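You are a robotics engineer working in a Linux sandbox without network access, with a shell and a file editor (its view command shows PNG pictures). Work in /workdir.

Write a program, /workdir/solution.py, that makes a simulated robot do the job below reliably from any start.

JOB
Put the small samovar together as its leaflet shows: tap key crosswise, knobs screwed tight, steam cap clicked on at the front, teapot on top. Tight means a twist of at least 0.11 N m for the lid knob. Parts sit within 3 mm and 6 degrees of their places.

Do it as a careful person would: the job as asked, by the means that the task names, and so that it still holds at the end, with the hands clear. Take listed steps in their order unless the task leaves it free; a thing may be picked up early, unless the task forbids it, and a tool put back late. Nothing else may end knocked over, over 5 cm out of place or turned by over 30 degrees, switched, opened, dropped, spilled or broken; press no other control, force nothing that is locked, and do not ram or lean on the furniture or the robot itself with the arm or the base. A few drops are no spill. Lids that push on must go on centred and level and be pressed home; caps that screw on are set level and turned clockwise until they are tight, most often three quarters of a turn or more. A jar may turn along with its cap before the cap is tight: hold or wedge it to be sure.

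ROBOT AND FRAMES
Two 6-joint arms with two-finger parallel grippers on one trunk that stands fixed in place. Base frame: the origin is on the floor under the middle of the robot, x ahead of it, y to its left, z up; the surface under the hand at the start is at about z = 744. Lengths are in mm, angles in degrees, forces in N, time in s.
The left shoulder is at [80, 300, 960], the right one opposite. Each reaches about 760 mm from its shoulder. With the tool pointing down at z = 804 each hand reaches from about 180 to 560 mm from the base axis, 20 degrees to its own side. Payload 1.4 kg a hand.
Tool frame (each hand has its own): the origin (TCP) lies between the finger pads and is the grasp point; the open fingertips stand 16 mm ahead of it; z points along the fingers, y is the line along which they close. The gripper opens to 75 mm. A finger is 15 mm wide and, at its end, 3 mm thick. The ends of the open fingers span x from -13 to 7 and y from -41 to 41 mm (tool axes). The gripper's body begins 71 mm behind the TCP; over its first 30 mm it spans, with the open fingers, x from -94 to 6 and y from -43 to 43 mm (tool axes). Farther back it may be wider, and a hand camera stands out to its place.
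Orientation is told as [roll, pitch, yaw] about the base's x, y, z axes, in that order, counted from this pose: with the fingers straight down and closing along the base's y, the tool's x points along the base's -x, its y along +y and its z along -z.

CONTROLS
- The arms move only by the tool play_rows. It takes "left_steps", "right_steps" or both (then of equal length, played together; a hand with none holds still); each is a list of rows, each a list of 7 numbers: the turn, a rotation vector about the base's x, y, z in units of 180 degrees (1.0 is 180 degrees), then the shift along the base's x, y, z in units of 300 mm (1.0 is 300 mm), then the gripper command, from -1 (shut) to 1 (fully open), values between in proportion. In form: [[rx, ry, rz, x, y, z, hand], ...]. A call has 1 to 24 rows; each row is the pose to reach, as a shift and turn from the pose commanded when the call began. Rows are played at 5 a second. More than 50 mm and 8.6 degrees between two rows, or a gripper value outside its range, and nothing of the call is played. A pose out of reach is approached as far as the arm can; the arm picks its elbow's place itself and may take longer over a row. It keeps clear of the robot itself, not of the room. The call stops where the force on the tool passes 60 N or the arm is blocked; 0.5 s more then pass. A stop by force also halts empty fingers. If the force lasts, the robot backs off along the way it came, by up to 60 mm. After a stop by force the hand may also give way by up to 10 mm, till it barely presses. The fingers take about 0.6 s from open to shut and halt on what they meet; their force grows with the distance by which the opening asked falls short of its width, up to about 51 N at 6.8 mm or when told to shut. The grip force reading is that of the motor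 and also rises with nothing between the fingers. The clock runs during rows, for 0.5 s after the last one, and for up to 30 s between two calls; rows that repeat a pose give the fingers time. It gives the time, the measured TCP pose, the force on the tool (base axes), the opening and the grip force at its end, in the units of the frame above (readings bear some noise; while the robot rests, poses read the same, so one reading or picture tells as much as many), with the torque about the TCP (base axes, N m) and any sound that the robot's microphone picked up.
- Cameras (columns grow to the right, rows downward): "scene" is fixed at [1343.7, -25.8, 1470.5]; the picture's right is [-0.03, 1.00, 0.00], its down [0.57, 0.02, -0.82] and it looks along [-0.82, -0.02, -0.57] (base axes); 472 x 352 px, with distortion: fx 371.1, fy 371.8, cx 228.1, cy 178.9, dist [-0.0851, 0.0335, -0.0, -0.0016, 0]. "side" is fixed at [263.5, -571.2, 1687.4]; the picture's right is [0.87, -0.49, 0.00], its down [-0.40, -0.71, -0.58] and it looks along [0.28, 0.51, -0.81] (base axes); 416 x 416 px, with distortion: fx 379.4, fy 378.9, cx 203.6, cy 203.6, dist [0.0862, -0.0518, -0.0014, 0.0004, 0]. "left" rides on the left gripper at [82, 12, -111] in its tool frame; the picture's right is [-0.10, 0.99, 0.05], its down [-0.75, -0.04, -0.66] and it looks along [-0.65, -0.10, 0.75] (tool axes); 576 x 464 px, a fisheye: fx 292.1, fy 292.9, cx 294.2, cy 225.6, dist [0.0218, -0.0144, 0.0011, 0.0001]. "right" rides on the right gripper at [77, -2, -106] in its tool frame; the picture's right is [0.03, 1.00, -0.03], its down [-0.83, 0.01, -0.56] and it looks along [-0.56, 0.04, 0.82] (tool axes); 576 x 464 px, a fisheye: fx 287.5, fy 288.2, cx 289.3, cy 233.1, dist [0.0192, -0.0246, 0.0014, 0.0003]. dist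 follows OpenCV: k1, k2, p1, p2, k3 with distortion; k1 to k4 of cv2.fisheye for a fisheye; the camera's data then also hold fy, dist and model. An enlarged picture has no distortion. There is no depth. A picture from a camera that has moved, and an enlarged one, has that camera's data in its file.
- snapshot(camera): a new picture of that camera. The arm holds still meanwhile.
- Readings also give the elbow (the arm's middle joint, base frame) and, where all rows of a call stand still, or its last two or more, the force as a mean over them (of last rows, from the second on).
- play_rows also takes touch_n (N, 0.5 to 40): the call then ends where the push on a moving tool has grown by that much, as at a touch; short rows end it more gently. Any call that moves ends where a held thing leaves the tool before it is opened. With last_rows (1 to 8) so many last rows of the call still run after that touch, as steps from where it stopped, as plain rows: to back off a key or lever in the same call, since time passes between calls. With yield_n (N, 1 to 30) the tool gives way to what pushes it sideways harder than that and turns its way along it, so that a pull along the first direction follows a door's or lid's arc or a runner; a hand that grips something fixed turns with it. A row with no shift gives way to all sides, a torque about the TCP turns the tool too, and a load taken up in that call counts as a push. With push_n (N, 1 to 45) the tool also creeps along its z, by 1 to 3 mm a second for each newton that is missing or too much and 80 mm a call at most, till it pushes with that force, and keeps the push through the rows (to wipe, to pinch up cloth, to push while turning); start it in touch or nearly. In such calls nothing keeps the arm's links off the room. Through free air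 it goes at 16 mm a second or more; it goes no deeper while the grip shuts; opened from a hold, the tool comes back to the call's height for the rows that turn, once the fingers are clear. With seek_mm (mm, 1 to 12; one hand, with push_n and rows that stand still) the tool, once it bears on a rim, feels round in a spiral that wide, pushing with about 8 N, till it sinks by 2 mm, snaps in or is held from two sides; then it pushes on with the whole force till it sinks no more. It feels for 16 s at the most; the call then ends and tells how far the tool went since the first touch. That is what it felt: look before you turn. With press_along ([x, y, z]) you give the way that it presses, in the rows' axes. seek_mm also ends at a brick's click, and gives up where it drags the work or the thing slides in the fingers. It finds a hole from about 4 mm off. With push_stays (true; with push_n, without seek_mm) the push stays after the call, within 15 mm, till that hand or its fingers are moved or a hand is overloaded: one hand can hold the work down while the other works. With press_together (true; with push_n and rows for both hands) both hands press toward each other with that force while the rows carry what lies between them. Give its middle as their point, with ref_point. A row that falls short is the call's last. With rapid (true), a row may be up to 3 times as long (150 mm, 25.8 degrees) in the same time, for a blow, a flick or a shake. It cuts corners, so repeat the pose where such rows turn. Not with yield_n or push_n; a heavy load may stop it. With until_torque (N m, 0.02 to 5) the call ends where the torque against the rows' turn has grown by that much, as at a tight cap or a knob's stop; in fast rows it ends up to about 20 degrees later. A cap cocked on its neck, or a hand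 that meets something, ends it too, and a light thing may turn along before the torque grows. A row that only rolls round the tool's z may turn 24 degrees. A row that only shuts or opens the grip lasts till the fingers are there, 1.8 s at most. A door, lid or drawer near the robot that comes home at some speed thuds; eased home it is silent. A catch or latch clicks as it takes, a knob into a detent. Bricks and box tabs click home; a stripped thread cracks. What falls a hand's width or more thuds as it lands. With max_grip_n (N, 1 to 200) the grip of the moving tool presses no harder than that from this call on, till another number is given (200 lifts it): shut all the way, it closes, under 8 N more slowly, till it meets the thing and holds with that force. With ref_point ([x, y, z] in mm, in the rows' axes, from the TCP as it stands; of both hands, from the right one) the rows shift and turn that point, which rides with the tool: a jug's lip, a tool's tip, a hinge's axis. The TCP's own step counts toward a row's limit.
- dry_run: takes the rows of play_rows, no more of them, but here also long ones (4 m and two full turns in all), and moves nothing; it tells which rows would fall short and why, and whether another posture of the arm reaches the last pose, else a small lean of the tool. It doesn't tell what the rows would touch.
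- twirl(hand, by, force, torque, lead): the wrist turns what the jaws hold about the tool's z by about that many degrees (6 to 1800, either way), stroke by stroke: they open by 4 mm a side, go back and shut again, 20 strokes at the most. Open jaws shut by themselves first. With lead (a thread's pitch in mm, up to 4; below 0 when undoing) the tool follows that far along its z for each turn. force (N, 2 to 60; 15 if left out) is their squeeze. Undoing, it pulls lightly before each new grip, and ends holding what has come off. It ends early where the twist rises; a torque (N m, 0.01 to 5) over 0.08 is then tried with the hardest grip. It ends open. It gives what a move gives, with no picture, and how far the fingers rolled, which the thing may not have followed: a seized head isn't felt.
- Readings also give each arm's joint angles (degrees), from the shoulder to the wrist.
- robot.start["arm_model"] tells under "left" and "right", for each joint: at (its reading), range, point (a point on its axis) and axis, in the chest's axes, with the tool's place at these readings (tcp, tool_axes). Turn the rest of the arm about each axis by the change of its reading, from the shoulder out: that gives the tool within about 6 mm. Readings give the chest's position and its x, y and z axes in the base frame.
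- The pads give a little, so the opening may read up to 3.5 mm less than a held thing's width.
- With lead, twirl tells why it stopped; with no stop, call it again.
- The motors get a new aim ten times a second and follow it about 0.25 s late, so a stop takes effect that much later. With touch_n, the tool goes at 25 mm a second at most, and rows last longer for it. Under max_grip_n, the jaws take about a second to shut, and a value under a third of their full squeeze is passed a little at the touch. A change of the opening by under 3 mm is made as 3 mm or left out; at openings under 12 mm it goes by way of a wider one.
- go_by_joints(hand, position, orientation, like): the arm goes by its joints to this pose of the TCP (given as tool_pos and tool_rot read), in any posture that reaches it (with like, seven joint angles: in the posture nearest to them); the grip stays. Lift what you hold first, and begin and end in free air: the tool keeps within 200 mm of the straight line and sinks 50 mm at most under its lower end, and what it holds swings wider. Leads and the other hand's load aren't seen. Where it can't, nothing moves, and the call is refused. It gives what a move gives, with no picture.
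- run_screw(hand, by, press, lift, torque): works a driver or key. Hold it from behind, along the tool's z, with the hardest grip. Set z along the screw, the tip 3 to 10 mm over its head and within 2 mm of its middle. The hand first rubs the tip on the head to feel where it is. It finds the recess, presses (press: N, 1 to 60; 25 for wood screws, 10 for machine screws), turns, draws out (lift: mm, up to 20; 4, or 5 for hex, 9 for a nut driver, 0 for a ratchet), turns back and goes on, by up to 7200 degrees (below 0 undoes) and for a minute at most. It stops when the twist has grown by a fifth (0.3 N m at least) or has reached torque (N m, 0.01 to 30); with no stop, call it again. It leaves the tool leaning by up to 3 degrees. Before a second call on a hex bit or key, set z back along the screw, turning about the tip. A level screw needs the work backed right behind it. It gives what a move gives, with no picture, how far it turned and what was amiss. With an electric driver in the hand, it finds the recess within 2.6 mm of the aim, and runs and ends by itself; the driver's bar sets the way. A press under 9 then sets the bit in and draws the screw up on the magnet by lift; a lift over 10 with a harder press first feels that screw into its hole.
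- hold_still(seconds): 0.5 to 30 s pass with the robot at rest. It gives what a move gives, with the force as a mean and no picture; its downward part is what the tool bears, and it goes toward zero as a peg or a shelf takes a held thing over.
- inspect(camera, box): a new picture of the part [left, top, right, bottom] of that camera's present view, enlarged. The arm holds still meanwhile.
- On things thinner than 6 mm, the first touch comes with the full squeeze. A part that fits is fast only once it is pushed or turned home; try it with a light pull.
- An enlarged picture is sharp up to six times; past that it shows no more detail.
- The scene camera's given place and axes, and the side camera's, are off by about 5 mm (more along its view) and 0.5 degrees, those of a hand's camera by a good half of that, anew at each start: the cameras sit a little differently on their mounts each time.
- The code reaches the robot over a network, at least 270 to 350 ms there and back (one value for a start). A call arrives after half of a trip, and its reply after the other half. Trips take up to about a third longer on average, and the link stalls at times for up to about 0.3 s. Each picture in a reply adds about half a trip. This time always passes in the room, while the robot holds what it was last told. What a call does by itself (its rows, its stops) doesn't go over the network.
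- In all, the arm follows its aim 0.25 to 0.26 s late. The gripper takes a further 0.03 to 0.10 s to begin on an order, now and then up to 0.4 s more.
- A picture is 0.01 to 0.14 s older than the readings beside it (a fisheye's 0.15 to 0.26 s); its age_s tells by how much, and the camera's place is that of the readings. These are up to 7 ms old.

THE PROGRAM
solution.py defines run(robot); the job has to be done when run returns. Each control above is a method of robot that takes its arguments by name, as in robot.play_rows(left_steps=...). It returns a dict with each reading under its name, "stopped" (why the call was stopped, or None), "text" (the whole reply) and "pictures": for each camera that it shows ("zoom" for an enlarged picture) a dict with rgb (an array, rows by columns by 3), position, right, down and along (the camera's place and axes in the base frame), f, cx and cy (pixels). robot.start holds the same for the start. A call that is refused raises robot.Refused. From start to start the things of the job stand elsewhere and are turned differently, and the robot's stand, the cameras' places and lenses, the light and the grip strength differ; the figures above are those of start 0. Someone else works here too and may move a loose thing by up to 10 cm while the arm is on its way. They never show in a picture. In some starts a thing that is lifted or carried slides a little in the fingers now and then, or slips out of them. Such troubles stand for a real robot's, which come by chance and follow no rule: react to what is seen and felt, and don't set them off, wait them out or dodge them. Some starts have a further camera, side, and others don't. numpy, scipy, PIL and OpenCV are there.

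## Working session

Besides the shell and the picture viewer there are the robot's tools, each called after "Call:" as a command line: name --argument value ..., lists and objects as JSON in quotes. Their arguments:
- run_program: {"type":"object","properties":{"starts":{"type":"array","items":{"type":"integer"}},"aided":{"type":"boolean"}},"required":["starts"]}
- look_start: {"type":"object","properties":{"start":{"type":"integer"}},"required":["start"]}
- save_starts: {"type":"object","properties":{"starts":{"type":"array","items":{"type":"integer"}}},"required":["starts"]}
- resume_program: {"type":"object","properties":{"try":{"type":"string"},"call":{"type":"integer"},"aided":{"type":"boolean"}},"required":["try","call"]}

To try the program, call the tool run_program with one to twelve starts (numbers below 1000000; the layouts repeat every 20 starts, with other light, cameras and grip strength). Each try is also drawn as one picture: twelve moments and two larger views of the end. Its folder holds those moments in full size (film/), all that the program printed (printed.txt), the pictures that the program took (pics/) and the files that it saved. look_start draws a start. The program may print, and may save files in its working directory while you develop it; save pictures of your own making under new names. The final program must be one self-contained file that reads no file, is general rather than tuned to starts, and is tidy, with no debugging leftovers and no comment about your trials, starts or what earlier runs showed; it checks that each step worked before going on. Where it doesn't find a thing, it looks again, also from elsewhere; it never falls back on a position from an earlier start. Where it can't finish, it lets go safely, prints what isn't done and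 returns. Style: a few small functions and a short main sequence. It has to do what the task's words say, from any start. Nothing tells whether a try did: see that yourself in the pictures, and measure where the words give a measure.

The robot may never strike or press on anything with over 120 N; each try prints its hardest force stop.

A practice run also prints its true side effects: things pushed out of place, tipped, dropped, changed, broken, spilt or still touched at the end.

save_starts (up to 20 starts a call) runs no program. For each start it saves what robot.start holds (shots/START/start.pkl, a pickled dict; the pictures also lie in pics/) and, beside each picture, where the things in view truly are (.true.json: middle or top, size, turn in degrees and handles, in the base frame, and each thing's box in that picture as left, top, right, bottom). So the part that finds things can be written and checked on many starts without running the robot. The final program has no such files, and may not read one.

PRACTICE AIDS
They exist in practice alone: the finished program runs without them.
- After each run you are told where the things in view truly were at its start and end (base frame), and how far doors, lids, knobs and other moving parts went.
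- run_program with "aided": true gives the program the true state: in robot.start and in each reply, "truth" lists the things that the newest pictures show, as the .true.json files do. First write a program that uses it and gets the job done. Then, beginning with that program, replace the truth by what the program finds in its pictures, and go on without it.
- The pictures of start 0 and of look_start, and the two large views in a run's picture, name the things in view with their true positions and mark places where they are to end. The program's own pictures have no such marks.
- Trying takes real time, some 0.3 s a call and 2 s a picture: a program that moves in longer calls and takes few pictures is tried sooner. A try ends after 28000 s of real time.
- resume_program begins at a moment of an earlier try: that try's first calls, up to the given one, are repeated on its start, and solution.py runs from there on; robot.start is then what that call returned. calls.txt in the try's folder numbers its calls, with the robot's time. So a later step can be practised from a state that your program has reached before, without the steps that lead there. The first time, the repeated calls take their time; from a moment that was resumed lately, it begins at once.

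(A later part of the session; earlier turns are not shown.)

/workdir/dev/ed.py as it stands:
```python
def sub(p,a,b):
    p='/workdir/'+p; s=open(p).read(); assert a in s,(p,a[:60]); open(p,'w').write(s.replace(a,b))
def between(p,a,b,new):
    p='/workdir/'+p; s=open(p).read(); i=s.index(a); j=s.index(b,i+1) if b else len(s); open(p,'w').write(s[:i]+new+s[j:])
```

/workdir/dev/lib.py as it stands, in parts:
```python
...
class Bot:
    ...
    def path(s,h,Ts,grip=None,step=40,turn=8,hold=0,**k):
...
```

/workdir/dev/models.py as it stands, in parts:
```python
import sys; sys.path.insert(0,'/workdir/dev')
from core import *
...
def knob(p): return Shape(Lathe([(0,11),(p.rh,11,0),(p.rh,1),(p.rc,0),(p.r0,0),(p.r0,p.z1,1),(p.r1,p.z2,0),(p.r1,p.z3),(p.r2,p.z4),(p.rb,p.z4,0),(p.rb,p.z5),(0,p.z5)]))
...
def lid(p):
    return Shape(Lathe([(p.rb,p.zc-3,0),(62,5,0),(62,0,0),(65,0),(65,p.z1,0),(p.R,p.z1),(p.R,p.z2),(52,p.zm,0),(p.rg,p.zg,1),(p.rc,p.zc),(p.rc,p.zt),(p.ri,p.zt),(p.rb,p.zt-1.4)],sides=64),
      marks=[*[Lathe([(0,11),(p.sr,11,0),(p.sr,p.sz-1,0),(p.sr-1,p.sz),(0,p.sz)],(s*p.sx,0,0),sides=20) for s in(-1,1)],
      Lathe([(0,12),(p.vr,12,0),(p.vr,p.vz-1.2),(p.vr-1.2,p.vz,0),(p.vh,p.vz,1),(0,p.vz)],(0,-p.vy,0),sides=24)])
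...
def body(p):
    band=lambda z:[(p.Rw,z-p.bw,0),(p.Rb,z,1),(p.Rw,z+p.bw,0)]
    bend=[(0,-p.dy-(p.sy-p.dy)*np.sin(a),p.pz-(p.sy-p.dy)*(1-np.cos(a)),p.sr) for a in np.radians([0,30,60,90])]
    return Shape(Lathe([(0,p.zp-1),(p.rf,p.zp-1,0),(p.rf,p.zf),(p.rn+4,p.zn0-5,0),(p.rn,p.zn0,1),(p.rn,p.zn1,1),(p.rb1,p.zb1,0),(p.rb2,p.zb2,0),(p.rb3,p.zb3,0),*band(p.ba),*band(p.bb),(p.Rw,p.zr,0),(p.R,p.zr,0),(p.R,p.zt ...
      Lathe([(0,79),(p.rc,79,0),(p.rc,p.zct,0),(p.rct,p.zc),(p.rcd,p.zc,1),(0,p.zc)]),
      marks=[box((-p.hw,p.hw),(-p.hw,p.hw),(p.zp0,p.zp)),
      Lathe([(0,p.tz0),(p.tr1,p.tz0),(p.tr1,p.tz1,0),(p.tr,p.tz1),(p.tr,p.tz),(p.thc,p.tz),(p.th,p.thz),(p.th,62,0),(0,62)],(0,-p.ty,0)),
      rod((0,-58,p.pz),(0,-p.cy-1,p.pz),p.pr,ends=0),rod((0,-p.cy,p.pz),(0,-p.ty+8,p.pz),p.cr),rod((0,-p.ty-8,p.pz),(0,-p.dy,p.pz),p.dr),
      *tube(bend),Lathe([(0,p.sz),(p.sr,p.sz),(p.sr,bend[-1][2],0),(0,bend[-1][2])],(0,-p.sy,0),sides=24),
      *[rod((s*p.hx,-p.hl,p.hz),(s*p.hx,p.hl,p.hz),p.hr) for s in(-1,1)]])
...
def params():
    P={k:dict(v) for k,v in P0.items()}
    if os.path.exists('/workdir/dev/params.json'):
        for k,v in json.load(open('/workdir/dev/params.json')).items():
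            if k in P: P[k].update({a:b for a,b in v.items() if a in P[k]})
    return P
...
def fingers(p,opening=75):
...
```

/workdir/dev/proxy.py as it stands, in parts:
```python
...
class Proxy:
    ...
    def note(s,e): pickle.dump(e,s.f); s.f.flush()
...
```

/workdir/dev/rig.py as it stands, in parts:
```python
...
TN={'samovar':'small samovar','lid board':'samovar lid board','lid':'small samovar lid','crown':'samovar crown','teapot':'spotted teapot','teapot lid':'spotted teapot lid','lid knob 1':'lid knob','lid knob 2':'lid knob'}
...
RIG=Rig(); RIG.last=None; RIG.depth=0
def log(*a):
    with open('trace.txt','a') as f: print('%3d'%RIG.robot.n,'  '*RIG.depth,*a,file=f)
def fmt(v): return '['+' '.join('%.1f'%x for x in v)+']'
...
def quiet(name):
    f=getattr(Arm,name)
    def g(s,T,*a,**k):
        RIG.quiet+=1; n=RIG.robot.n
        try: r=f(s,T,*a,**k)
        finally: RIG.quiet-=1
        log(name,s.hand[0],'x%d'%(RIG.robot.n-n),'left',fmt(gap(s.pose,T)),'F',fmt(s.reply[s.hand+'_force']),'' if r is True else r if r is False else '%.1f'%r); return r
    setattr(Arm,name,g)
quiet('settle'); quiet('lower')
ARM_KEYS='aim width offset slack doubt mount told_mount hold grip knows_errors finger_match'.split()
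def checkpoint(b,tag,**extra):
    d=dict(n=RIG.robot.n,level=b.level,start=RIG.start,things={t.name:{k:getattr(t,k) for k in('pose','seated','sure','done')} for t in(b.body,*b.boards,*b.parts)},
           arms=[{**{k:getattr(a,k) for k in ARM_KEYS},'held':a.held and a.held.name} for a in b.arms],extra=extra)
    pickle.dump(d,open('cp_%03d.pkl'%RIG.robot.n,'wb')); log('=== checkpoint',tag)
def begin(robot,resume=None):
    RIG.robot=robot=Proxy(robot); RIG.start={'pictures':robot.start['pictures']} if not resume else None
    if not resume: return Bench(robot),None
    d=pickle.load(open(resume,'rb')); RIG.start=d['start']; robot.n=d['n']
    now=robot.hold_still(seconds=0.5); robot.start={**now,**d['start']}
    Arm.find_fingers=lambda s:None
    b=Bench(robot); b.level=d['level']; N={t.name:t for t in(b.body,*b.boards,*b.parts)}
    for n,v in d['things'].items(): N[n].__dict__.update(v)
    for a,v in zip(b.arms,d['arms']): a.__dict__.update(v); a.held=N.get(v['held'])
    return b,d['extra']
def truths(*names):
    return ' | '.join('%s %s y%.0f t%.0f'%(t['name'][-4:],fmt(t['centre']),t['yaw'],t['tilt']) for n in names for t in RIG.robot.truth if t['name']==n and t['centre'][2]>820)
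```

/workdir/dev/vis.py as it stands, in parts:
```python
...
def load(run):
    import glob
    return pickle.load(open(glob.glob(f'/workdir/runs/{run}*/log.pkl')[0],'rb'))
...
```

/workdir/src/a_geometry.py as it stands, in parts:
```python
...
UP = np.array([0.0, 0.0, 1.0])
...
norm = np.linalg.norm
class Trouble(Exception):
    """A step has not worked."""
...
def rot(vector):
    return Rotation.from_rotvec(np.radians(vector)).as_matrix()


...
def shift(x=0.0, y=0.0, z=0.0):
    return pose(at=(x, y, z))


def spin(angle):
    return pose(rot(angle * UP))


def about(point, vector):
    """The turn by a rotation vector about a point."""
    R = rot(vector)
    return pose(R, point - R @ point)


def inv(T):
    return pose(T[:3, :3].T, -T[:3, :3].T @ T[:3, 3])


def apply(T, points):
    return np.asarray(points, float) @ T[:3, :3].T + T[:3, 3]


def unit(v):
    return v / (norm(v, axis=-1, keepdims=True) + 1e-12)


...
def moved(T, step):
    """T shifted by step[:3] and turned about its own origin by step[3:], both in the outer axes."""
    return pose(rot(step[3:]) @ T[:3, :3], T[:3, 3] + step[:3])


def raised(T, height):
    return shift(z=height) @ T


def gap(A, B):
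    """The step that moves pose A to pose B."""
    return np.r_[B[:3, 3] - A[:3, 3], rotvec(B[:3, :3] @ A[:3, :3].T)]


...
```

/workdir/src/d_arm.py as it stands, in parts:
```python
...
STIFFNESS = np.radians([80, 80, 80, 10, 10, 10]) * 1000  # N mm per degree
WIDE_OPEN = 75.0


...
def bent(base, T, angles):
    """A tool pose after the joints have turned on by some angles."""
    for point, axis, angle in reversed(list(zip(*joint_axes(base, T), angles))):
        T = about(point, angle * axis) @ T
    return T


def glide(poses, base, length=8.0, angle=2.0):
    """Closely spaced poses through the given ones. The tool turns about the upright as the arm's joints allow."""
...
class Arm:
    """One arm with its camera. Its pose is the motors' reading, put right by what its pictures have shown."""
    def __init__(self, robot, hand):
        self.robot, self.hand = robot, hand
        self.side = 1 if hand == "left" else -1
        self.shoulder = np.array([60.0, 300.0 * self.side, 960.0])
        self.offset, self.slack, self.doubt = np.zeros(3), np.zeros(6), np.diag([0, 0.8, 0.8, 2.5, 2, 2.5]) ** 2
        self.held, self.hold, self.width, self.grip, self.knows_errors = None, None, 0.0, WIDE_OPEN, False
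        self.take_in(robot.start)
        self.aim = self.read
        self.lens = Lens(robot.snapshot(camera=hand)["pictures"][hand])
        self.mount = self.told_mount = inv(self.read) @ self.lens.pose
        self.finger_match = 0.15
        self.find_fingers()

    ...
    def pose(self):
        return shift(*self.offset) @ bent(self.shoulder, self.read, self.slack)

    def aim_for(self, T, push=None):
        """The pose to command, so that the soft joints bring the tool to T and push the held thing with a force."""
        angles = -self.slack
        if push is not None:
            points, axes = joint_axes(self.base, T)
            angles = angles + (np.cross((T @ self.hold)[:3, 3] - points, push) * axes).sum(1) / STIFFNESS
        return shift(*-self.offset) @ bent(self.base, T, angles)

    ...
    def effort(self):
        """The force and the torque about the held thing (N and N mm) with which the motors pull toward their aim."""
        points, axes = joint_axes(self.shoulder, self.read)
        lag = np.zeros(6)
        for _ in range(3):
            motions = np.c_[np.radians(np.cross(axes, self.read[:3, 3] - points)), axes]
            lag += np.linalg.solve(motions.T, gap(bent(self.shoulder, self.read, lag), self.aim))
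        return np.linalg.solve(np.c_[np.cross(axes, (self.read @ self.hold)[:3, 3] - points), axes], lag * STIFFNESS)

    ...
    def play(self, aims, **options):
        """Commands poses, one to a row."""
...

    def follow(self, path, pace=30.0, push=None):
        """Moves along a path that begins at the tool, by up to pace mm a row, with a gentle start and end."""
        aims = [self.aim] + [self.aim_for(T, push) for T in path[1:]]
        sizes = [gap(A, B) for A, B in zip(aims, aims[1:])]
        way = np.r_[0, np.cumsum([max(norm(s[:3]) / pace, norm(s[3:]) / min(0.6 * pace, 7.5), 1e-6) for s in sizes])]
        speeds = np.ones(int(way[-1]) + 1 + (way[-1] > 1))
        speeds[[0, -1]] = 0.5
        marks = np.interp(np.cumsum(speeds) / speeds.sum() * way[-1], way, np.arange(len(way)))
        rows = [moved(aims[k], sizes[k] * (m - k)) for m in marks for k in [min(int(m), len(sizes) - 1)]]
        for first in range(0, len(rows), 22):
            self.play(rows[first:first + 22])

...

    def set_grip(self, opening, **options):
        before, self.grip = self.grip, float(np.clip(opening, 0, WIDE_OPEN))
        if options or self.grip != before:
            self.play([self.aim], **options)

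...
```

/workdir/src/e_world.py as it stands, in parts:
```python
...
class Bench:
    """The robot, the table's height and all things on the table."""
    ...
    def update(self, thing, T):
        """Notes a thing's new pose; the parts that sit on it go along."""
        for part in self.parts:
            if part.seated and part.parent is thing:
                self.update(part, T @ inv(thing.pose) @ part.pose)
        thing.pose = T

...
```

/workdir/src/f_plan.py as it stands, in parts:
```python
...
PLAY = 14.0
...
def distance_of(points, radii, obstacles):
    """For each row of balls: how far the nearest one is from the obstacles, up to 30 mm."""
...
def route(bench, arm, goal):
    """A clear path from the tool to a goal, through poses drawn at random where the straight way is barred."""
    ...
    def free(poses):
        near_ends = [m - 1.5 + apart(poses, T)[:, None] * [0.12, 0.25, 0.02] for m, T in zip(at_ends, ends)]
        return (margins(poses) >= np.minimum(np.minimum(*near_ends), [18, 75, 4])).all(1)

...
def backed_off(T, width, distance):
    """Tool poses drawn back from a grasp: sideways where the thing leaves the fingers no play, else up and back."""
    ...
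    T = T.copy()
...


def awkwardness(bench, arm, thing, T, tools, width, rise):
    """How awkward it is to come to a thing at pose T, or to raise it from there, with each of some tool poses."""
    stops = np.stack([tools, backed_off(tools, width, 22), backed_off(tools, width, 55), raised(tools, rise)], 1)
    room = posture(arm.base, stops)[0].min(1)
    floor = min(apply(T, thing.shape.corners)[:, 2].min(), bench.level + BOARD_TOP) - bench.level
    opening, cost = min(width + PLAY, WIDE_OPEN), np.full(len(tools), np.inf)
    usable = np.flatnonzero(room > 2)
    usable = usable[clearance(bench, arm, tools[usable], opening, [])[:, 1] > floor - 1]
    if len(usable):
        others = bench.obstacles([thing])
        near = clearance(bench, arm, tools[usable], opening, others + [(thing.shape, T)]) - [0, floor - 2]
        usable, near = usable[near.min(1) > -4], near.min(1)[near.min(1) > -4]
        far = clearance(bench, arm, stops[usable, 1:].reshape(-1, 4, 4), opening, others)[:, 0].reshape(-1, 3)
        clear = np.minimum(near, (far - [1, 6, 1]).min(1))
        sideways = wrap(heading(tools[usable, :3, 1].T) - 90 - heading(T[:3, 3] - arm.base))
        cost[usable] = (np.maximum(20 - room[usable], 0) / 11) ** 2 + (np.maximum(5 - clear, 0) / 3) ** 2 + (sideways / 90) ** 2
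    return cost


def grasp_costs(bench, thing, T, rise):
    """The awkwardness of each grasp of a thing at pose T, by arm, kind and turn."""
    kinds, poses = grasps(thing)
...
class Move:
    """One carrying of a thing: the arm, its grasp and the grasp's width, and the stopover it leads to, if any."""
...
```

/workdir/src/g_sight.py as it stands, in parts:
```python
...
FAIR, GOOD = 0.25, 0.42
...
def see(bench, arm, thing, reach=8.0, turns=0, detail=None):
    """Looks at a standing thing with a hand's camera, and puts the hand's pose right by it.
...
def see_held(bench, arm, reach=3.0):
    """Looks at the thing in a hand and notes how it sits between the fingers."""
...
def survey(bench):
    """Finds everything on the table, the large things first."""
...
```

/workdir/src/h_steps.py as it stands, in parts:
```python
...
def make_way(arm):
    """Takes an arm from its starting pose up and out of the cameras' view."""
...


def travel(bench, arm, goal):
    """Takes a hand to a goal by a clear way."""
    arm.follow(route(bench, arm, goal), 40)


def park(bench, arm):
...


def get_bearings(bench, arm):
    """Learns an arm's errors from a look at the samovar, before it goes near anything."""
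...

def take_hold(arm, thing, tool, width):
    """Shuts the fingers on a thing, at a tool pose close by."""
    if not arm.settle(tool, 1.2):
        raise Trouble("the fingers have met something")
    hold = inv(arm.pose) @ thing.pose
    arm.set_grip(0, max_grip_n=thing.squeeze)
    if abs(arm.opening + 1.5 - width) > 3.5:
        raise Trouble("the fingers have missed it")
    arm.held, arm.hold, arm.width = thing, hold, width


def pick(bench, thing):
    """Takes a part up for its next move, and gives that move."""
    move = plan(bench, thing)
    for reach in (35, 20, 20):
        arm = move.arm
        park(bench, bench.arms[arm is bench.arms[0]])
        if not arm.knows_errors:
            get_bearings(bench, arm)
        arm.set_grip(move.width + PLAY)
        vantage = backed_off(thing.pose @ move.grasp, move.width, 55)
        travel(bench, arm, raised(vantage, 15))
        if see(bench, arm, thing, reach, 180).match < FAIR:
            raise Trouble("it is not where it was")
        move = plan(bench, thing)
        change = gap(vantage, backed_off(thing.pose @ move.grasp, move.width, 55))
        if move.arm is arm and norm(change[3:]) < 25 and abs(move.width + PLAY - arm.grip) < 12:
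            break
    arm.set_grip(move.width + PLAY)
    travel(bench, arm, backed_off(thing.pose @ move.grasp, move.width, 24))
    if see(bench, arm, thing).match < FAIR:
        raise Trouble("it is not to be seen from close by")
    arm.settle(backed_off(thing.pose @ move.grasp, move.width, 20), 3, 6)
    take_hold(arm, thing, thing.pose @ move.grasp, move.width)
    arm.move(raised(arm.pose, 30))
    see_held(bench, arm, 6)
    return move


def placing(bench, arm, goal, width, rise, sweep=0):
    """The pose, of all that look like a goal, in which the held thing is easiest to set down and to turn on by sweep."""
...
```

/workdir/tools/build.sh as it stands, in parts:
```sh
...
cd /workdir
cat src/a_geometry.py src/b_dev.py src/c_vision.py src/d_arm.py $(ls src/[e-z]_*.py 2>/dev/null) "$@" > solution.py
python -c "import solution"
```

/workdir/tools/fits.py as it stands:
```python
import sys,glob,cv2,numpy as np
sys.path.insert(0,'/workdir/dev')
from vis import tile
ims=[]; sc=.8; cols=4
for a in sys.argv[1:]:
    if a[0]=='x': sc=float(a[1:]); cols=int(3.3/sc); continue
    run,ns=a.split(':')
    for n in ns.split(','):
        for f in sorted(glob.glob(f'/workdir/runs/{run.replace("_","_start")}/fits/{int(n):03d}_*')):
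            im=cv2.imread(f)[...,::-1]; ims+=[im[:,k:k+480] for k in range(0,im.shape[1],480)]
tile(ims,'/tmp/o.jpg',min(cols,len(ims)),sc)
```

```bash
cd /workdir && cat > /tmp/e.py <<'E'
import sys,json; sys.path.insert(0,'/workdir/dev')
from ed import *
D='src/d_arm.py'; F='src/f_plan.py'; G='src/g_sight.py'; H='src/h_steps.py'; W='src/e_world.py'; R='dev/rig.py'; M='dev/models.py'
sub(D,'''WIDE_OPEN = 75.0
''','''QUIVER = np.array([0.35, 0.85, -0.85, -1.1, 0.5, 0.4])  # degrees that shake each joint free of its friction
WIDE_OPEN = 75.0
''')
sub(D,'''        self.aim = self.read
        self.lens''','''        self.aim, self.sag = self.read, np.zeros(6)
        self.lens''')
sub(D,'''        return shift(*-self.offset) @ bent(self.base, T, angles)''','''        return moved(shift(*-self.offset) @ bent(self.base, T, angles), self.sag)''')
sub(D,'''gap(bent(self.shoulder, self.read, lag), self.aim))''','''gap(bent(self.shoulder, self.read, lag), self.aim) - self.sag)''')
between(D,'    def follow(','    def set_grip(','''    def rows(self, path, pace, push=None):
        """The aims that lead along a path by up to pace mm a row, with a gentle start and end."""
        aims = [self.aim] + [self.aim_for(T, push) for T in path]
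        sizes = [gap(A, B) for A, B in zip(aims, aims[1:])]
        way = np.r_[0, np.cumsum([max(norm(s[:3]) / pace, norm(s[3:]) / min(pace, 7.5), 1e-6) for s in sizes])]
        speeds = np.ones(int(way[-1]) + 2)
        speeds[[0, -1]] = 0.5
        marks = np.interp(np.cumsum(speeds) / speeds.sum() * way[-1], way, np.arange(len(way)))
        return [moved(aims[k], sizes[k] * (m - k)) for m in marks for k in [min(int(m), len(sizes) - 1)]]

    def follow(self, path, pace):
        rows = self.rows(path, pace)
        for first in range(0, len(rows), 22):
            self.play(rows[first:first + 22])

    def move(self, T):
        self.follow(glide([self.pose, T], self.base), 9)

    def creep(self, *path, push=None):
        """Moves slowly along a short path. A fading quiver of the joints brings the tool to rest in spite of their friction."""
        rows = self.rows(path, 5, push)
        rows += [rows[-1]] * 13
        rows = [bent(self.shoulder, T, QUIVER * (-1) ** k * min(k / 15, 1)) for k, T in enumerate(rows[::-1])][::-1]
        for last in range((len(rows) - 1) % 24 + 1, len(rows) + 1, 24):
            self.play(rows[max(last - 24, 0):last])

    def ease(self):
        """Takes back any push."""
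        self.follow([self.pose], 7)

    def settle(self, T, within=0.7):
        """Moves to a pose close by and learns by how much the soft joints fall short. Tells whether the way was free."""
        before = self.sag
        for _ in range(5):
            self.creep(T)
            error = gap(self.pose, T)
            if norm(error[:2]) < within and abs(error[2]) < 1.3 * within and norm(error[3:]) < within:
                break
            self.sag = self.sag + error * (0.9 if norm(error[:3]) > 2 else 0.6)
            if norm(self.sag[:3]) > 14:
                self.sag = before
                self.ease()
                return False
        return True

    def lower(self, T):
        """Lowers the tool to a pose in short steps, till it is held up. Gives the height that is left."""
        height = gap(T, self.pose)[2]
        while height > -12 and gap(T, self.pose)[2] < height + 3:
            height -= 4.5
            self.creep(raised(T, height))
        return gap(T, self.pose)[2]

''')
sub(F,'''        cost[usable] = (np.maximum(20 - room[usable], 0) / 11) ** 2 + (np.maximum(5 - clear, 0) / 3) ** 2 + (sideways / 90) ** 2
''','''        cost[usable] = (np.maximum(20 - room[usable], 0) / 11) ** 2 + (np.maximum(5 - clear, 0) / 3) ** 2 + (sideways / 90) ** 2
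        if len(thing.tilts) > 1:
            spot, eyes = apply(T, thing.depth * UP), (tools[usable] @ arm.mount)[:, None, :3, 3]
            sight = spot + np.linspace(0.15, 0.8, 9)[:, None] * (eyes - spot)
            cost[usable] += np.clip((8 - distance_of(sight, np.zeros(9), others)) / 4, 0, 4)
''')
between(H,'def take_hold(',None,'''def take_hold(arm, thing, tool, width):
    """Shuts the fingers on a thing, at a tool pose close by."""
    if not arm.settle(tool, 1.0):
        raise Trouble("the fingers have met something")
    hold = inv(arm.pose) @ thing.pose
    arm.set_grip(0, max_grip_n=thing.squeeze)
    if abs(arm.opening + 1.5 - width) > 3.5:
        arm.set_grip(width + PLAY)
        raise Trouble("the fingers have missed it")
    arm.held, arm.hold, arm.width = thing, hold, width


def approach(bench, thing, planner):
    """Brings a hand, with open fingers, just short of the grasp that a planner picks. Gives the planner's move."""
    move = planner(bench, thing)
    for reach in (25, 15, 15):
        arm = move.arm
        park(bench, bench.arms[arm is bench.arms[0]])
        if not arm.knows_errors:
            get_bearings(bench, arm)
        vantage = backed_off(thing.pose @ move.grasp, move.width, 55)
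        travel(bench, arm, raised(vantage, 15))
        arm.set_grip(move.width + PLAY)
        if see(bench, arm, thing, reach, 180).match < FAIR:
            raise Trouble("it is not where it was")
        move = planner(bench, thing)
        change = gap(vantage, backed_off(thing.pose @ move.grasp, move.width, 55))
        if move.arm is arm and norm(change[3:]) < 25 and abs(move.width + PLAY - arm.grip) < 12:
            break
    arm.set_grip(move.width + PLAY)
    travel(bench, arm, backed_off(thing.pose @ move.grasp, move.width, 26))
    arm.settle(backed_off(thing.pose @ move.grasp, move.width, 22), 2.0)
    if see(bench, arm, thing).match < FAIR:
        raise Trouble("it is not to be seen from close by")
    arm.creep(backed_off(thing.pose @ move.grasp, move.width, 20))
    return move


def pick(bench, thing):
    """Takes a part up for its next move, and gives that move."""
    move = approach(bench, thing, plan)
    take_hold(move.arm, thing, thing.pose @ move.grasp, move.width)
    thing.seated = False
    move.arm.move(raised(move.arm.pose, 32))
    see_held(bench, move.arm, 6)
    return move


def placing(bench, arm, goal, rise):
    """The pose, of all that look like a goal, in which the held thing is easiest to set down."""
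    goals = np.array([goal @ spin(turn) for turn in range(0, 360, arm.held.period or 5)])
    return goals[awkwardness(bench, arm, arm.held, goal, goals @ inv(arm.hold), arm.width, rise).argmin()]


def let_go(bench, arm):
    """Opens the fingers."""
    thing, arm.held = arm.held, None
    if thing is bench.lid or thing is bench.pot:
        arm.sag = np.zeros(6)
    arm.ease()
    if not thing.seated:
        thing.pose = arm.pose @ arm.hold
    arm.set_grip(arm.width + PLAY)


def release(bench, arm):
    """Lets go of the held thing and draws the hand back."""
    if arm.held:
        let_go(bench, arm)
    arm.creep(backed_off(arm.pose, arm.width, 30))


def set_down(bench, arm, goal):
    """Sets the held thing down for a new grasp."""
    goal = placing(bench, arm, goal, 30)
    travel(bench, arm, raised(goal, 25) @ inv(arm.hold))
    see_held(bench, arm, 6)
    arm.settle(raised(goal, 10) @ inv(arm.hold), 1.2)
    arm.lower(goal @ inv(arm.hold))
    release(bench, arm)


def line_up(bench, arm):
    """Brings the held part just over its seat. Gives the pose that it is to have there."""
    thing = arm.held
    turn = inv(thing.goal) @ placing(bench, arm, thing.goal, thing.depth + 25)

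    def over(height):
        return raised(thing.goal @ turn, thing.depth + height) @ inv(arm.hold)

    travel(bench, arm, over(30))
    for reach in (20, 5, 5, 5):
        seen = see_held(bench, arm, min(reach, 8)), see(bench, arm, thing.parent, reach, 10, (thing.goal[:3, 3] + thing.depth * UP, 35))
        if min(fit.match for fit in seen) < FAIR:
            raise Trouble("it is not to be seen over its seat")
        in_line = reach == 5 and norm(gap(arm.pose, over(7))[:2]) < 2.5
        arm.settle(over(7), 0.7 if in_line else 1.2)
        if in_line:
            break
    return thing.goal @ turn


def insert(bench, arm):
    """Lowers the held part into its seat, as far as it goes without force."""
    thing = arm.held
    for attempt in range(5):
        aside = shift(*(rot(120 * attempt * UP) @ [1.2 * (attempt > 1), 0, 0]))
        left = arm.lower(aside @ raised(line_up(bench, arm), thing.rest) @ inv(arm.hold))
        if left < 2.5:
            thing.seated = True
            bench.update(thing, raised(thing.goal, thing.rest))
            return
        arm.move(raised(arm.pose, thing.depth - thing.rest - left + 14))
    raise Trouble("it does not go into its seat")


def fit_part(bench, thing):
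    """Takes a part to its seat. Gives the arm, which still holds it."""
    for _ in range(4):
        move = pick(bench, thing)
        if move.stopover is None:
            break
        set_down(bench, move.arm, move.stopover)
    insert(bench, move.arm)
    return move.arm


def steadying(bench, thing, force):
    """A push on a part that points into the samovar's foot, so that it keeps the samovar from sliding and tipping."""
    return force * unit(0.3 * (bench.body.pose[:3, 3] - thing.centre) - 130 * UP)


def plan_strokes(bench, knob):
    """The grasp from which a knob is best turned clockwise, with the angle of a stroke."""
    costs, moves = grasp_costs(bench, knob, knob.pose, 0), []
    for sweep in (40, 60, 90, 120):
        ahead = [np.roll(costs, k, 2) for k in range(sweep // 10 + 1)]
        moves.append(Move(bench, knob, 0.7 * costs + np.mean(ahead, 0) + 0.3 * np.max(ahead, 0) + 240 / sweep, 0 * costs[..., :1].shape[0] * np.zeros_like(costs)))
        moves[-1].sweep = sweep
    return min(moves, key=lambda move: move.cost)


def stroke(bench, arm, sweep):
    """Turns the held knob clockwise. Tells whether it has come tight."""
    start, centre, push = arm.pose, arm.held.centre, steadying(bench, arm.held, 8)
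    for angles in np.split(np.arange(5, sweep + 1, 5), int(np.ceil(sweep / 30))):
        arm.creep(*[about(centre, -angle * UP) @ start for angle in (angles[0] - 5, *angles)], push=push)
        if -arm.effort[5] > TIGHT:
            return True
    return False


TIGHT = 200


def screw_tight(bench, knob):
    """Turns a knob that sits on its stud, stroke by stroke, till it is tight."""
    move = approach(bench, knob, plan_strokes)
    arm = move.arm
    for _ in range(1800 // move.sweep):
        take_hold(arm, knob, knob.pose @ move.grasp, move.width)
        tight = stroke(bench, arm, move.sweep)
        let_go(bench, arm)
        if tight:
            release(bench, arm)
            return
        arm.follow([about(knob.centre, angle * UP) @ arm.pose for angle in range(0, move.sweep + 1, 5)], 9)
        if see(bench, arm, knob, 5).match < FAIR:
            raise Trouble("it is not to be seen on its stud")
    raise Trouble("it does not come tight")
''')
sub(H,'0 * costs[..., :1].shape[0] * np.zeros_like(costs)','np.zeros_like(costs)')
sub(H,'''    arm.follow(route(bench, arm, goal), 40)
''','''    if not arm.held and norm(gap(arm.pose, goal)[:3]) > 100:
        arm.sag = np.zeros(6)
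    arm.follow(route(bench, arm, goal), 40)
''')
# models
sub(M,"(p.rg,p.zg,1),(p.rc,p.zc),","(p.rg,p.zg,1),(p.rg2,p.zg2,1),(p.rc,p.zc,0),")
sub(M,"rg=33,","rg=33,rg2=32.2,zg2=14.2,")
sub(M,"(p.rct,p.zc),(p.rcd,p.zc,1),(0,p.zc)","(p.rct,p.zc),(0,p.zc)")
p=json.load(open('/workdir/dev/params.json')); p['lid'].update(sr=3,sz=23.2,rg=34); p['body'].update(zc=198.5,rct=17,zct=196.5); json.dump(p,open('/workdir/dev/params.json','w'))
# rig
sub(R,"'aim width","'sag aim width")
between(R,'def checkpoint(','def begin(','''def state(b):
    return dict(n=RIG.robot.n,level=b.level,things={t.name:{k:getattr(t,k) for k in('pose','seated','sure','done')} for t in(b.body,*b.boards,*b.parts)},
           arms=[{**{k:getattr(a,k) for k in ARM_KEYS},'read':a.read,'opening':a.opening,'held':a.held and a.held.name} for a in b.arms])
def restore(b,d):
    b.level=d['level']; N={t.name:t for t in(b.body,*b.boards,*b.parts)}
    for n,v in d['things'].items(): N[n].__dict__.update(v)
    for a,v in zip(b.arms,d['arms']): a.__dict__.update(v); a.held=N.get(v['held'])
    return N
def checkpoint(b,tag,**extra):
    pickle.dump(dict(state(b),start=RIG.start,extra=extra),open('cp_%03d.pkl'%RIG.robot.n,'wb')); log('=== checkpoint',tag)
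def cased(name):
    f=globals()[name]
    def g(b,arm,*a,**k):
        s=state(b); r=f(b,arm,*a,**k)
        RIG.robot.note(dict(call='case',fn=name,hand=arm.hand,args=[x.name if isinstance(x,Thing) else x for x in a],kw=k,before=s,after=state(b),match=r.match)); return r
    globals()[name]=g
cased('see'); cased('see_held')
''')
between(R,"    b=Bench(robot); b.level","    return b,d['extra']","    b=Bench(robot); restore(b,d)\n")
sub(R,"quiet('settle'); quiet('lower')","""quiet('settle'); quiet('lower')
_creep=Arm.creep
def creep(s,*path,push=None):
    RIG.quiet+=push is not None
    try: _creep(s,*path,push=push)
    finally: RIG.quiet-=push is not None
    if push is not None: e=s.effort; log('push',fmt(gap(path[-1],s.pose)),'E',fmt(e[:3]),'%d %d %d'%tuple(e[3:]),'Mz',s.reply[s.hand+'_moment'][2],truths(TN.get(s.held.name,s.held.name),'small samovar lid','small samovar',near=s.pose[:3,3]))
Arm.creep=creep""")
between(R,'def truths(',None,'''def truths(*names,near=np.zeros(3)):
    L=[min(c,key=lambda t:norm(t['centre']-near)) for n in names for c in [[t for t in RIG.robot.truth or [] if t['name']==n]] if c]
    return ' | '.join('%d %d %d y%d t%d'%(*t['centre'],t['yaw'],t['tilt']) for t in L)
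''')
E
python /tmp/e.py && cat > dev/r1.py <<'E'
def run(robot):
    b,_=begin(robot)
    for a in b.arms: make_way(a)
    survey(b); checkpoint(b,'survey')
    for t in (b.key,b.lid,*b.knobs,b.cap):
        try:
            a=fit_part(b,t)
            checkpoint(b,t.name+' held',hand=a.hand)
            if t is b.cap: break
            release(b,a)
            if t in b.knobs: screw_tight(b,t); t.pose=t.goal
        except Trouble as e: print(t.name,e); return
        t.done=True
        checkpoint(b,t.name)
E
tools/build.sh dev/rig.py dev/r1.py
```

```text
(no output)
```

Call:
run_program --starts '[14,3,8]' --aided true

```text
start 14: the program ran to its end; ended at 323 s after 127 calls; force stops 0; side effects: sv knob1 is still touched; picture: runs/020_start14/film.png
truly, at the start (base frame, mm): small samovar middle [388.0, -85.0, 835.0], turned -98.0 degrees; tap key middle [297.0, 127.0, 774.0], turned 140.0 degrees; small samovar lid middle [453.0, 208.0, 761.0], turned -144.0 degrees; samovar crown middle [494.0, -296.0, 764.0], turned 6.0 degrees; spotted teapot middle [377.0, -339.0, 775.0], turned 174.0 degrees; spotted teapot lid middle [490.0, -439.0, 760.0], turned -6.0 degrees; lid knob middle [287.0, 247.0, 762.0], turned -36.0 degrees; lid knob middle [295.0, 173.0, 762.0], turned -72.0 degrees; steam cap middle [279.0, -309.0, 754.0], turned 153.0 degrees; samovar lid board middle [376.0, 189.0, 751.0], turned -85.0 degrees; teapot board middle [373.0, -370.0, 742.0], turned -85.0 degrees
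truly, at the end (base frame, mm): small samovar middle [389.0, -84.0, 835.0], turned -98.0 degrees; tap key middle [320.0, -75.0, 830.0], turned 82.0 degrees; small samovar lid middle [422.0, -88.0, 897.0], turned -94.0 degrees; samovar crown middle [494.0, -296.0, 764.0], turned 6.0 degrees; spotted teapot middle [377.0, -339.0, 775.0], turned 174.0 degrees; spotted teapot lid middle [490.0, -439.0, 760.0], turned -6.0 degrees; lid knob middle [287.0, 247.0, 762.0], turned -36.0 degrees; lid knob middle [422.0, -35.0, 951.0], turned -58.0 degrees; steam cap middle [279.0, -309.0, 754.0], turned 153.0 degrees; samovar lid board middle [376.0, 189.0, 751.0], turned -85.0 degrees; orange t-shirt middle [439.0, -641.0, 767.0], its own corners (two of the hem, then the upper outer ends) [[443.0, -720.0, 737.0], [435.0, -647.0, 737.0], [539.0, -593.0, 737.0], [362.0, -694.0, 737.0]], the middle of its top edge [463.0, -557.0, 741.0], 21% lying open; teapot board middle [373.0, -370.0, 742.0], turned -85.0 degrees
lid knob 1 it is not to be seen over its seat

start 3: the program ran to its end; ended at 274 s after 113 calls; force stops 0; side effects: sv knob1 is still touched; picture: runs/020_start3/film.png
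truly, at the start (base frame, mm): small samovar middle [460.0, 107.0, 837.0], turned -90.0 degrees; tap key middle [342.0, 247.0, 775.0], turned 42.0 degrees; small samovar lid middle [443.0, 376.0, 762.0], turned 47.0 degrees; samovar crown middle [597.0, -61.0, 765.0], turned -136.0 degrees; spotted teapot middle [470.0, -164.0, 776.0], turned -134.0 degrees; spotted teapot lid middle [567.0, -158.0, 761.0], turned -170.0 degrees; lid knob middle [254.0, 389.0, 758.0], turned -162.0 degrees; lid knob middle [323.0, 341.0, 764.0], turned -162.0 degrees; steam cap middle [387.0, -127.0, 756.0], turned -36.0 degrees; teapot board middle [490.0, -147.0, 743.0], turned -79.0 degrees; orange t-shirt middle [613.0, -417.0, 769.0], its own corners (two of the hem, then the upper outer ends) [[632.0, -494.0, 739.0], [610.0, -424.0, 739.0], [701.0, -351.0, 739.0], [547.0, -485.0, 739.0]], the middle of its top edge [620.0, -330.0, 742.0], 21% lying open; samovar lid board middle [395.0, 349.0, 752.0], turned -81.0 degrees
truly, at the end (base frame, mm): small samovar middle [459.0, 106.0, 837.0], turned -90.0 degrees; tap key middle [390.0, 106.0, 832.0], turned 91.0 degrees; small samovar lid middle [492.0, 107.0, 899.0], turned -90.0 degrees; samovar crown middle [597.0, -61.0, 765.0], turned -136.0 degrees; spotted teapot middle [470.0, -164.0, 776.0], turned -134.0 degrees; spotted teapot lid middle [567.0, -158.0, 761.0], turned -170.0 degrees; lid knob middle [253.0, 391.0, 758.0], turned 109.0 degrees; lid knob middle [492.0, 157.0, 930.0], turned 158.0 degrees; steam cap middle [387.0, -127.0, 756.0], turned -36.0 degrees; samovar lid board middle [395.0, 349.0, 752.0], turned -81.0 degrees; teapot board middle [490.0, -147.0, 743.0], turned -79.0 degrees; samovar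 leaflet middle [809.0, -20.0, 870.0], turned -71.0 degrees
lid knob 1 it is not to be seen over its seat

start 8: the program ran to its end; ended at 286 s after 115 calls; force stops 0; side effects: sv lid is still touched; picture: runs/020_start8/film.png
truly, at the start (base frame, mm): small samovar middle [459.0, -144.0, 830.0], turned -79.0 degrees; tap key middle [332.0, 97.0, 768.0], turned 34.0 degrees; small samovar lid middle [500.0, 194.0, 755.0], turned 166.0 degrees; samovar crown middle [500.0, -348.0, 758.0], turned -93.0 degrees; spotted teapot middle [376.0, -357.0, 769.0], turned 16.0 degrees; spotted teapot lid middle [497.0, -424.0, 754.0], turned 83.0 degrees; lid knob middle [364.0, 253.0, 757.0], turned 129.0 degrees; lid knob middle [358.0, 165.0, 751.0], turned 8.0 degrees; steam cap middle [328.0, -279.0, 749.0], turned -76.0 degrees; samovar lid board middle [439.0, 178.0, 745.0], turned -94.0 degrees; teapot board middle [379.0, -358.0, 736.0], turned -107.0 degrees
truly, at the end (base frame, mm): small samovar middle [459.0, -144.0, 830.0], turned -79.0 degrees; tap key middle [390.0, -157.0, 825.0], turned -79.0 degrees; small samovar lid middle [484.0, -134.0, 934.0], turned -81.0 degrees; samovar crown middle [500.0, -348.0, 758.0], turned -93.0 degrees; spotted teapot middle [376.0, -357.0, 769.0], turned 16.0 degrees; spotted teapot lid middle [497.0, -424.0, 754.0], turned 83.0 degrees; lid knob middle [364.0, 253.0, 757.0], turned 129.0 degrees; lid knob middle [358.0, 167.0, 751.0], turned 97.0 degrees; steam cap middle [328.0, -279.0, 749.0], turned -76.0 degrees; teapot board middle [379.0, -358.0, 736.0], turned -107.0 degrees; orange t-shirt middle [410.0, -655.0, 762.0], its own corners (two of the hem, then the upper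 outer ends) [[406.0, -734.0, 732.0], [405.0, -662.0, 732.0], [514.0, -618.0, 731.0], [327.0, -701.0, 731.0]], the middle of its top edge [442.0, -575.0, 735.0], 21% lying open; samovar lid board middle [439.0, 178.0, 745.0], turned -94.0 degrees; samovar leaflet middle [751.0, -405.0, 863.0], turned -101.0 degrees
lid it is not to be seen over its seat
```

```bash
cd /workdir; grep -v "play" runs/020_start8/trace.txt | cut -c1-140 | tail -n 27; for s in 14 3; do echo; grep -v "play" runs/020_start$s/trace.txt | grep "lower\|see . lid [0-9]"| cut -c1-140 ; done
```

```text
 58  see l samovar 0.43/416 off [-9.4 -6.5 -14.8] slack [-0.2 -1.9 -0.9 0.2] err[2.6 -10.1 -4.6] yaw-3 tilt0/0
 60  see l samovar 0.43/410 off [-10.3 -12.4 -13.3] slack [-0.1 -1.2 -1.9 -1.7] err[2.7 -11.2 -4.7] yaw-1 tilt0/0
 63  see l lid 0.56/459 off [-3.2 -16.8 -12.1] slack [-0.1 -1.2 -2.0 -1.9] err[5.4 -12.8 -9.8] yaw-1 tilt0/0
 63  plan lid left lean 5.0 w 49.0 cost 8.5 stopover
 65  settle l x1 left [0.0 0.4 0.1 0.0 -0.0 0.2] F [-0.8 0.2 0.4] 
 66  see l lid 0.51/435 off [-3.1 -16.5 -11.9] slack [-0.1 -1.2 -2.2 -2.0] err[5.4 -12.8 -9.8] yaw-1 tilt0/0
 72  settle l x5 left [-0.4 -0.1 1.0 -0.1 -0.0 0.1] F [0.8 -0.2 -0.3] 
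 75  held lid 0.46/401 hold [-0.4 0.2 19.8] axis [-8.7 -0.4 -99.6] to goal [-325.4 64.7 -114.6 0.2 1.2 -114.9]
 77  held lid 0.48/402 hold [-0.3 0.1 19.8] axis [-9.0 -0.3 -99.6] to goal [-325.1 67.6 -114.0 0.0 0.4 -25.1]
 81  settle l x4 left [0.3 -0.2 1.0 0.0 -0.0 0.0] F [0.6 0.3 -2.7] 
 84  lower l x3 left [2.1 0.2 0.2 0.0 0.0 -0.1] F [-0.3 0.4 0.0] -0.2
 87  plan lid left lean 50.0 w 49.0 cost 4.1 
 89  see l lid 0.53/446 off [-4.2 -16.6 -11.8] slack [-0.1 -1.1 -2.2 -2.8] err[4.0 -11.8 -9.9] yaw0 tilt0/0
 89  plan lid right lean 50.0 w 49.0 cost 4.1 
 94  see r lid 0.55/441 off [-6.6 -12.4 -17.6] slack [-0.2 -1.5 0.8 -1.6] err[4.0 -11.8 -9.9] yaw-0 tilt0/0
 94  plan lid left lean 55.0 w 49.0 cost 3.7 
 98  see l lid 0.50/443 off [-3.1 -15.1 -11.8] slack [-0.1 -1.0 -2.2 -3.0] err[4.0 -11.8 -9.9] yaw0 tilt0/0
 98  plan lid left lean 50.0 w 49.0 cost 4.1 
100  settle l x1 left [0.2 -0.0 0.0 0.1 0.1 -0.2] F [0.7 1.0 -1.1] 
101  see l lid 0.41/446 off [-3.2 -15.2 -11.6] slack [-0.1 -1.0 -2.2 -3.0] err[4.0 -11.8 -9.9] yaw0 tilt0/0
103  settle l x1 left [-0.4 -0.6 -0.5 -0.0 0.0 -0.1] F [0.2 -0.1 -0.1] 
106  held lid 0.39/438 hold [6.8 0.0 16.0] axis [-76.8 -0.4 -64.1] to goal [-327.0 55.7 -116.1 0.5 2.2 -22.4]
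108  held lid 0.43/438 hold [6.9 0.1 15.8] axis [-76.8 -0.5 -64.0] to goal [-8.0 -1.9 70.1 1.8 1.8 -0.3]
110  see l samovar 0.42/508 off [-9.7 -15.1 -14.7] slack [-0.1 -0.8 -2.2 -2.8] err[2.9 -11.9 -4.7] yaw-0 tilt0/0
112  settle l x2 left [6.1 -6.2 17.7 -2.4 -2.7 0.2] F [0.0 -0.3 -0.2] False
113  held lid 0.22/440 hold [6.9 0.1 15.8] axis [-76.8 -0.5 -64.0] to goal [-8.4 -6.0 43.2 2.2 2.8 -0.2]
115  see l samovar 0.42/370 off [-10.8 -16.8 -14.3] slack [-0.1 -0.8 -2.2 -2.7] err[2.9 -11.9 -4.6] yaw0 tilt0/0

 55  lower l x8 left [-0.1 0.1 0.1 0.5 0.4 -0.0] F [-1.7 0.0 0.8] -0.1
 61  see l lid 0.58/435 off [5.4 -11.8 -2.1] slack [0.1 1.3 -0.2 1.3] err[0.3 -11.5 -2.1] yaw0 tilt0/0
 64  see l lid 0.53/432 off [6.1 -10.3 -2.0] slack [0.1 1.3 -0.1 1.3] err[0.3 -11.5 -2.1] yaw-0 tilt0/0
 95  lower l x14 left [-0.1 -1.5 -0.4 0.4 0.7 0.1] F [0.4 -1.9 0.0] 0.4
127  see l lid 0.20/603 off [-1.0 -7.3 -3.0] slack [0.1 1.2 -0.0 1.5] err[-3.4 -12.1 -1.8] yaw-2 tilt0/0

 50  lower l x7 left [-0.3 0.4 0.2 0.3 0.4 0.1] F [-0.7 0.6 1.5] -0.2
 56  see l lid 0.55/439 off [-7.3 -8.6 2.9] slack [-0.1 -0.8 -2.2 -1.5] err[-4.7 -0.0 5.3] yaw-0 tilt0/0
 59  see l lid 0.57/425 off [-8.4 -7.2 3.5] slack [-0.1 -0.8 -2.0 -1.4] err[-4.7 -0.0 5.3] yaw-1 tilt0/0
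 90  lower l x15 left [0.0 -0.1 -1.0 0.5 0.4 -0.3] F [0.7 0.3 0.8] 1.0
108  see l lid 0.37/585 off [-9.7 -5.3 2.5] slack [-0.1 -0.6 -2.2 -1.8] err[-4.9 -1.8 4.1] yaw-0 tilt0/0
113  see l lid 0.16/550 off [-14.1 -4.1 3.2] slack [-0.1 -1.0 -2.1 -1.6] err[-4.9 -1.8 4.1] yaw1 tilt0/0
```

```bash
cd /workdir && python tools/fits.py 020_14:127 020_3:108,113 x1.05
```

```text
(no output)
```

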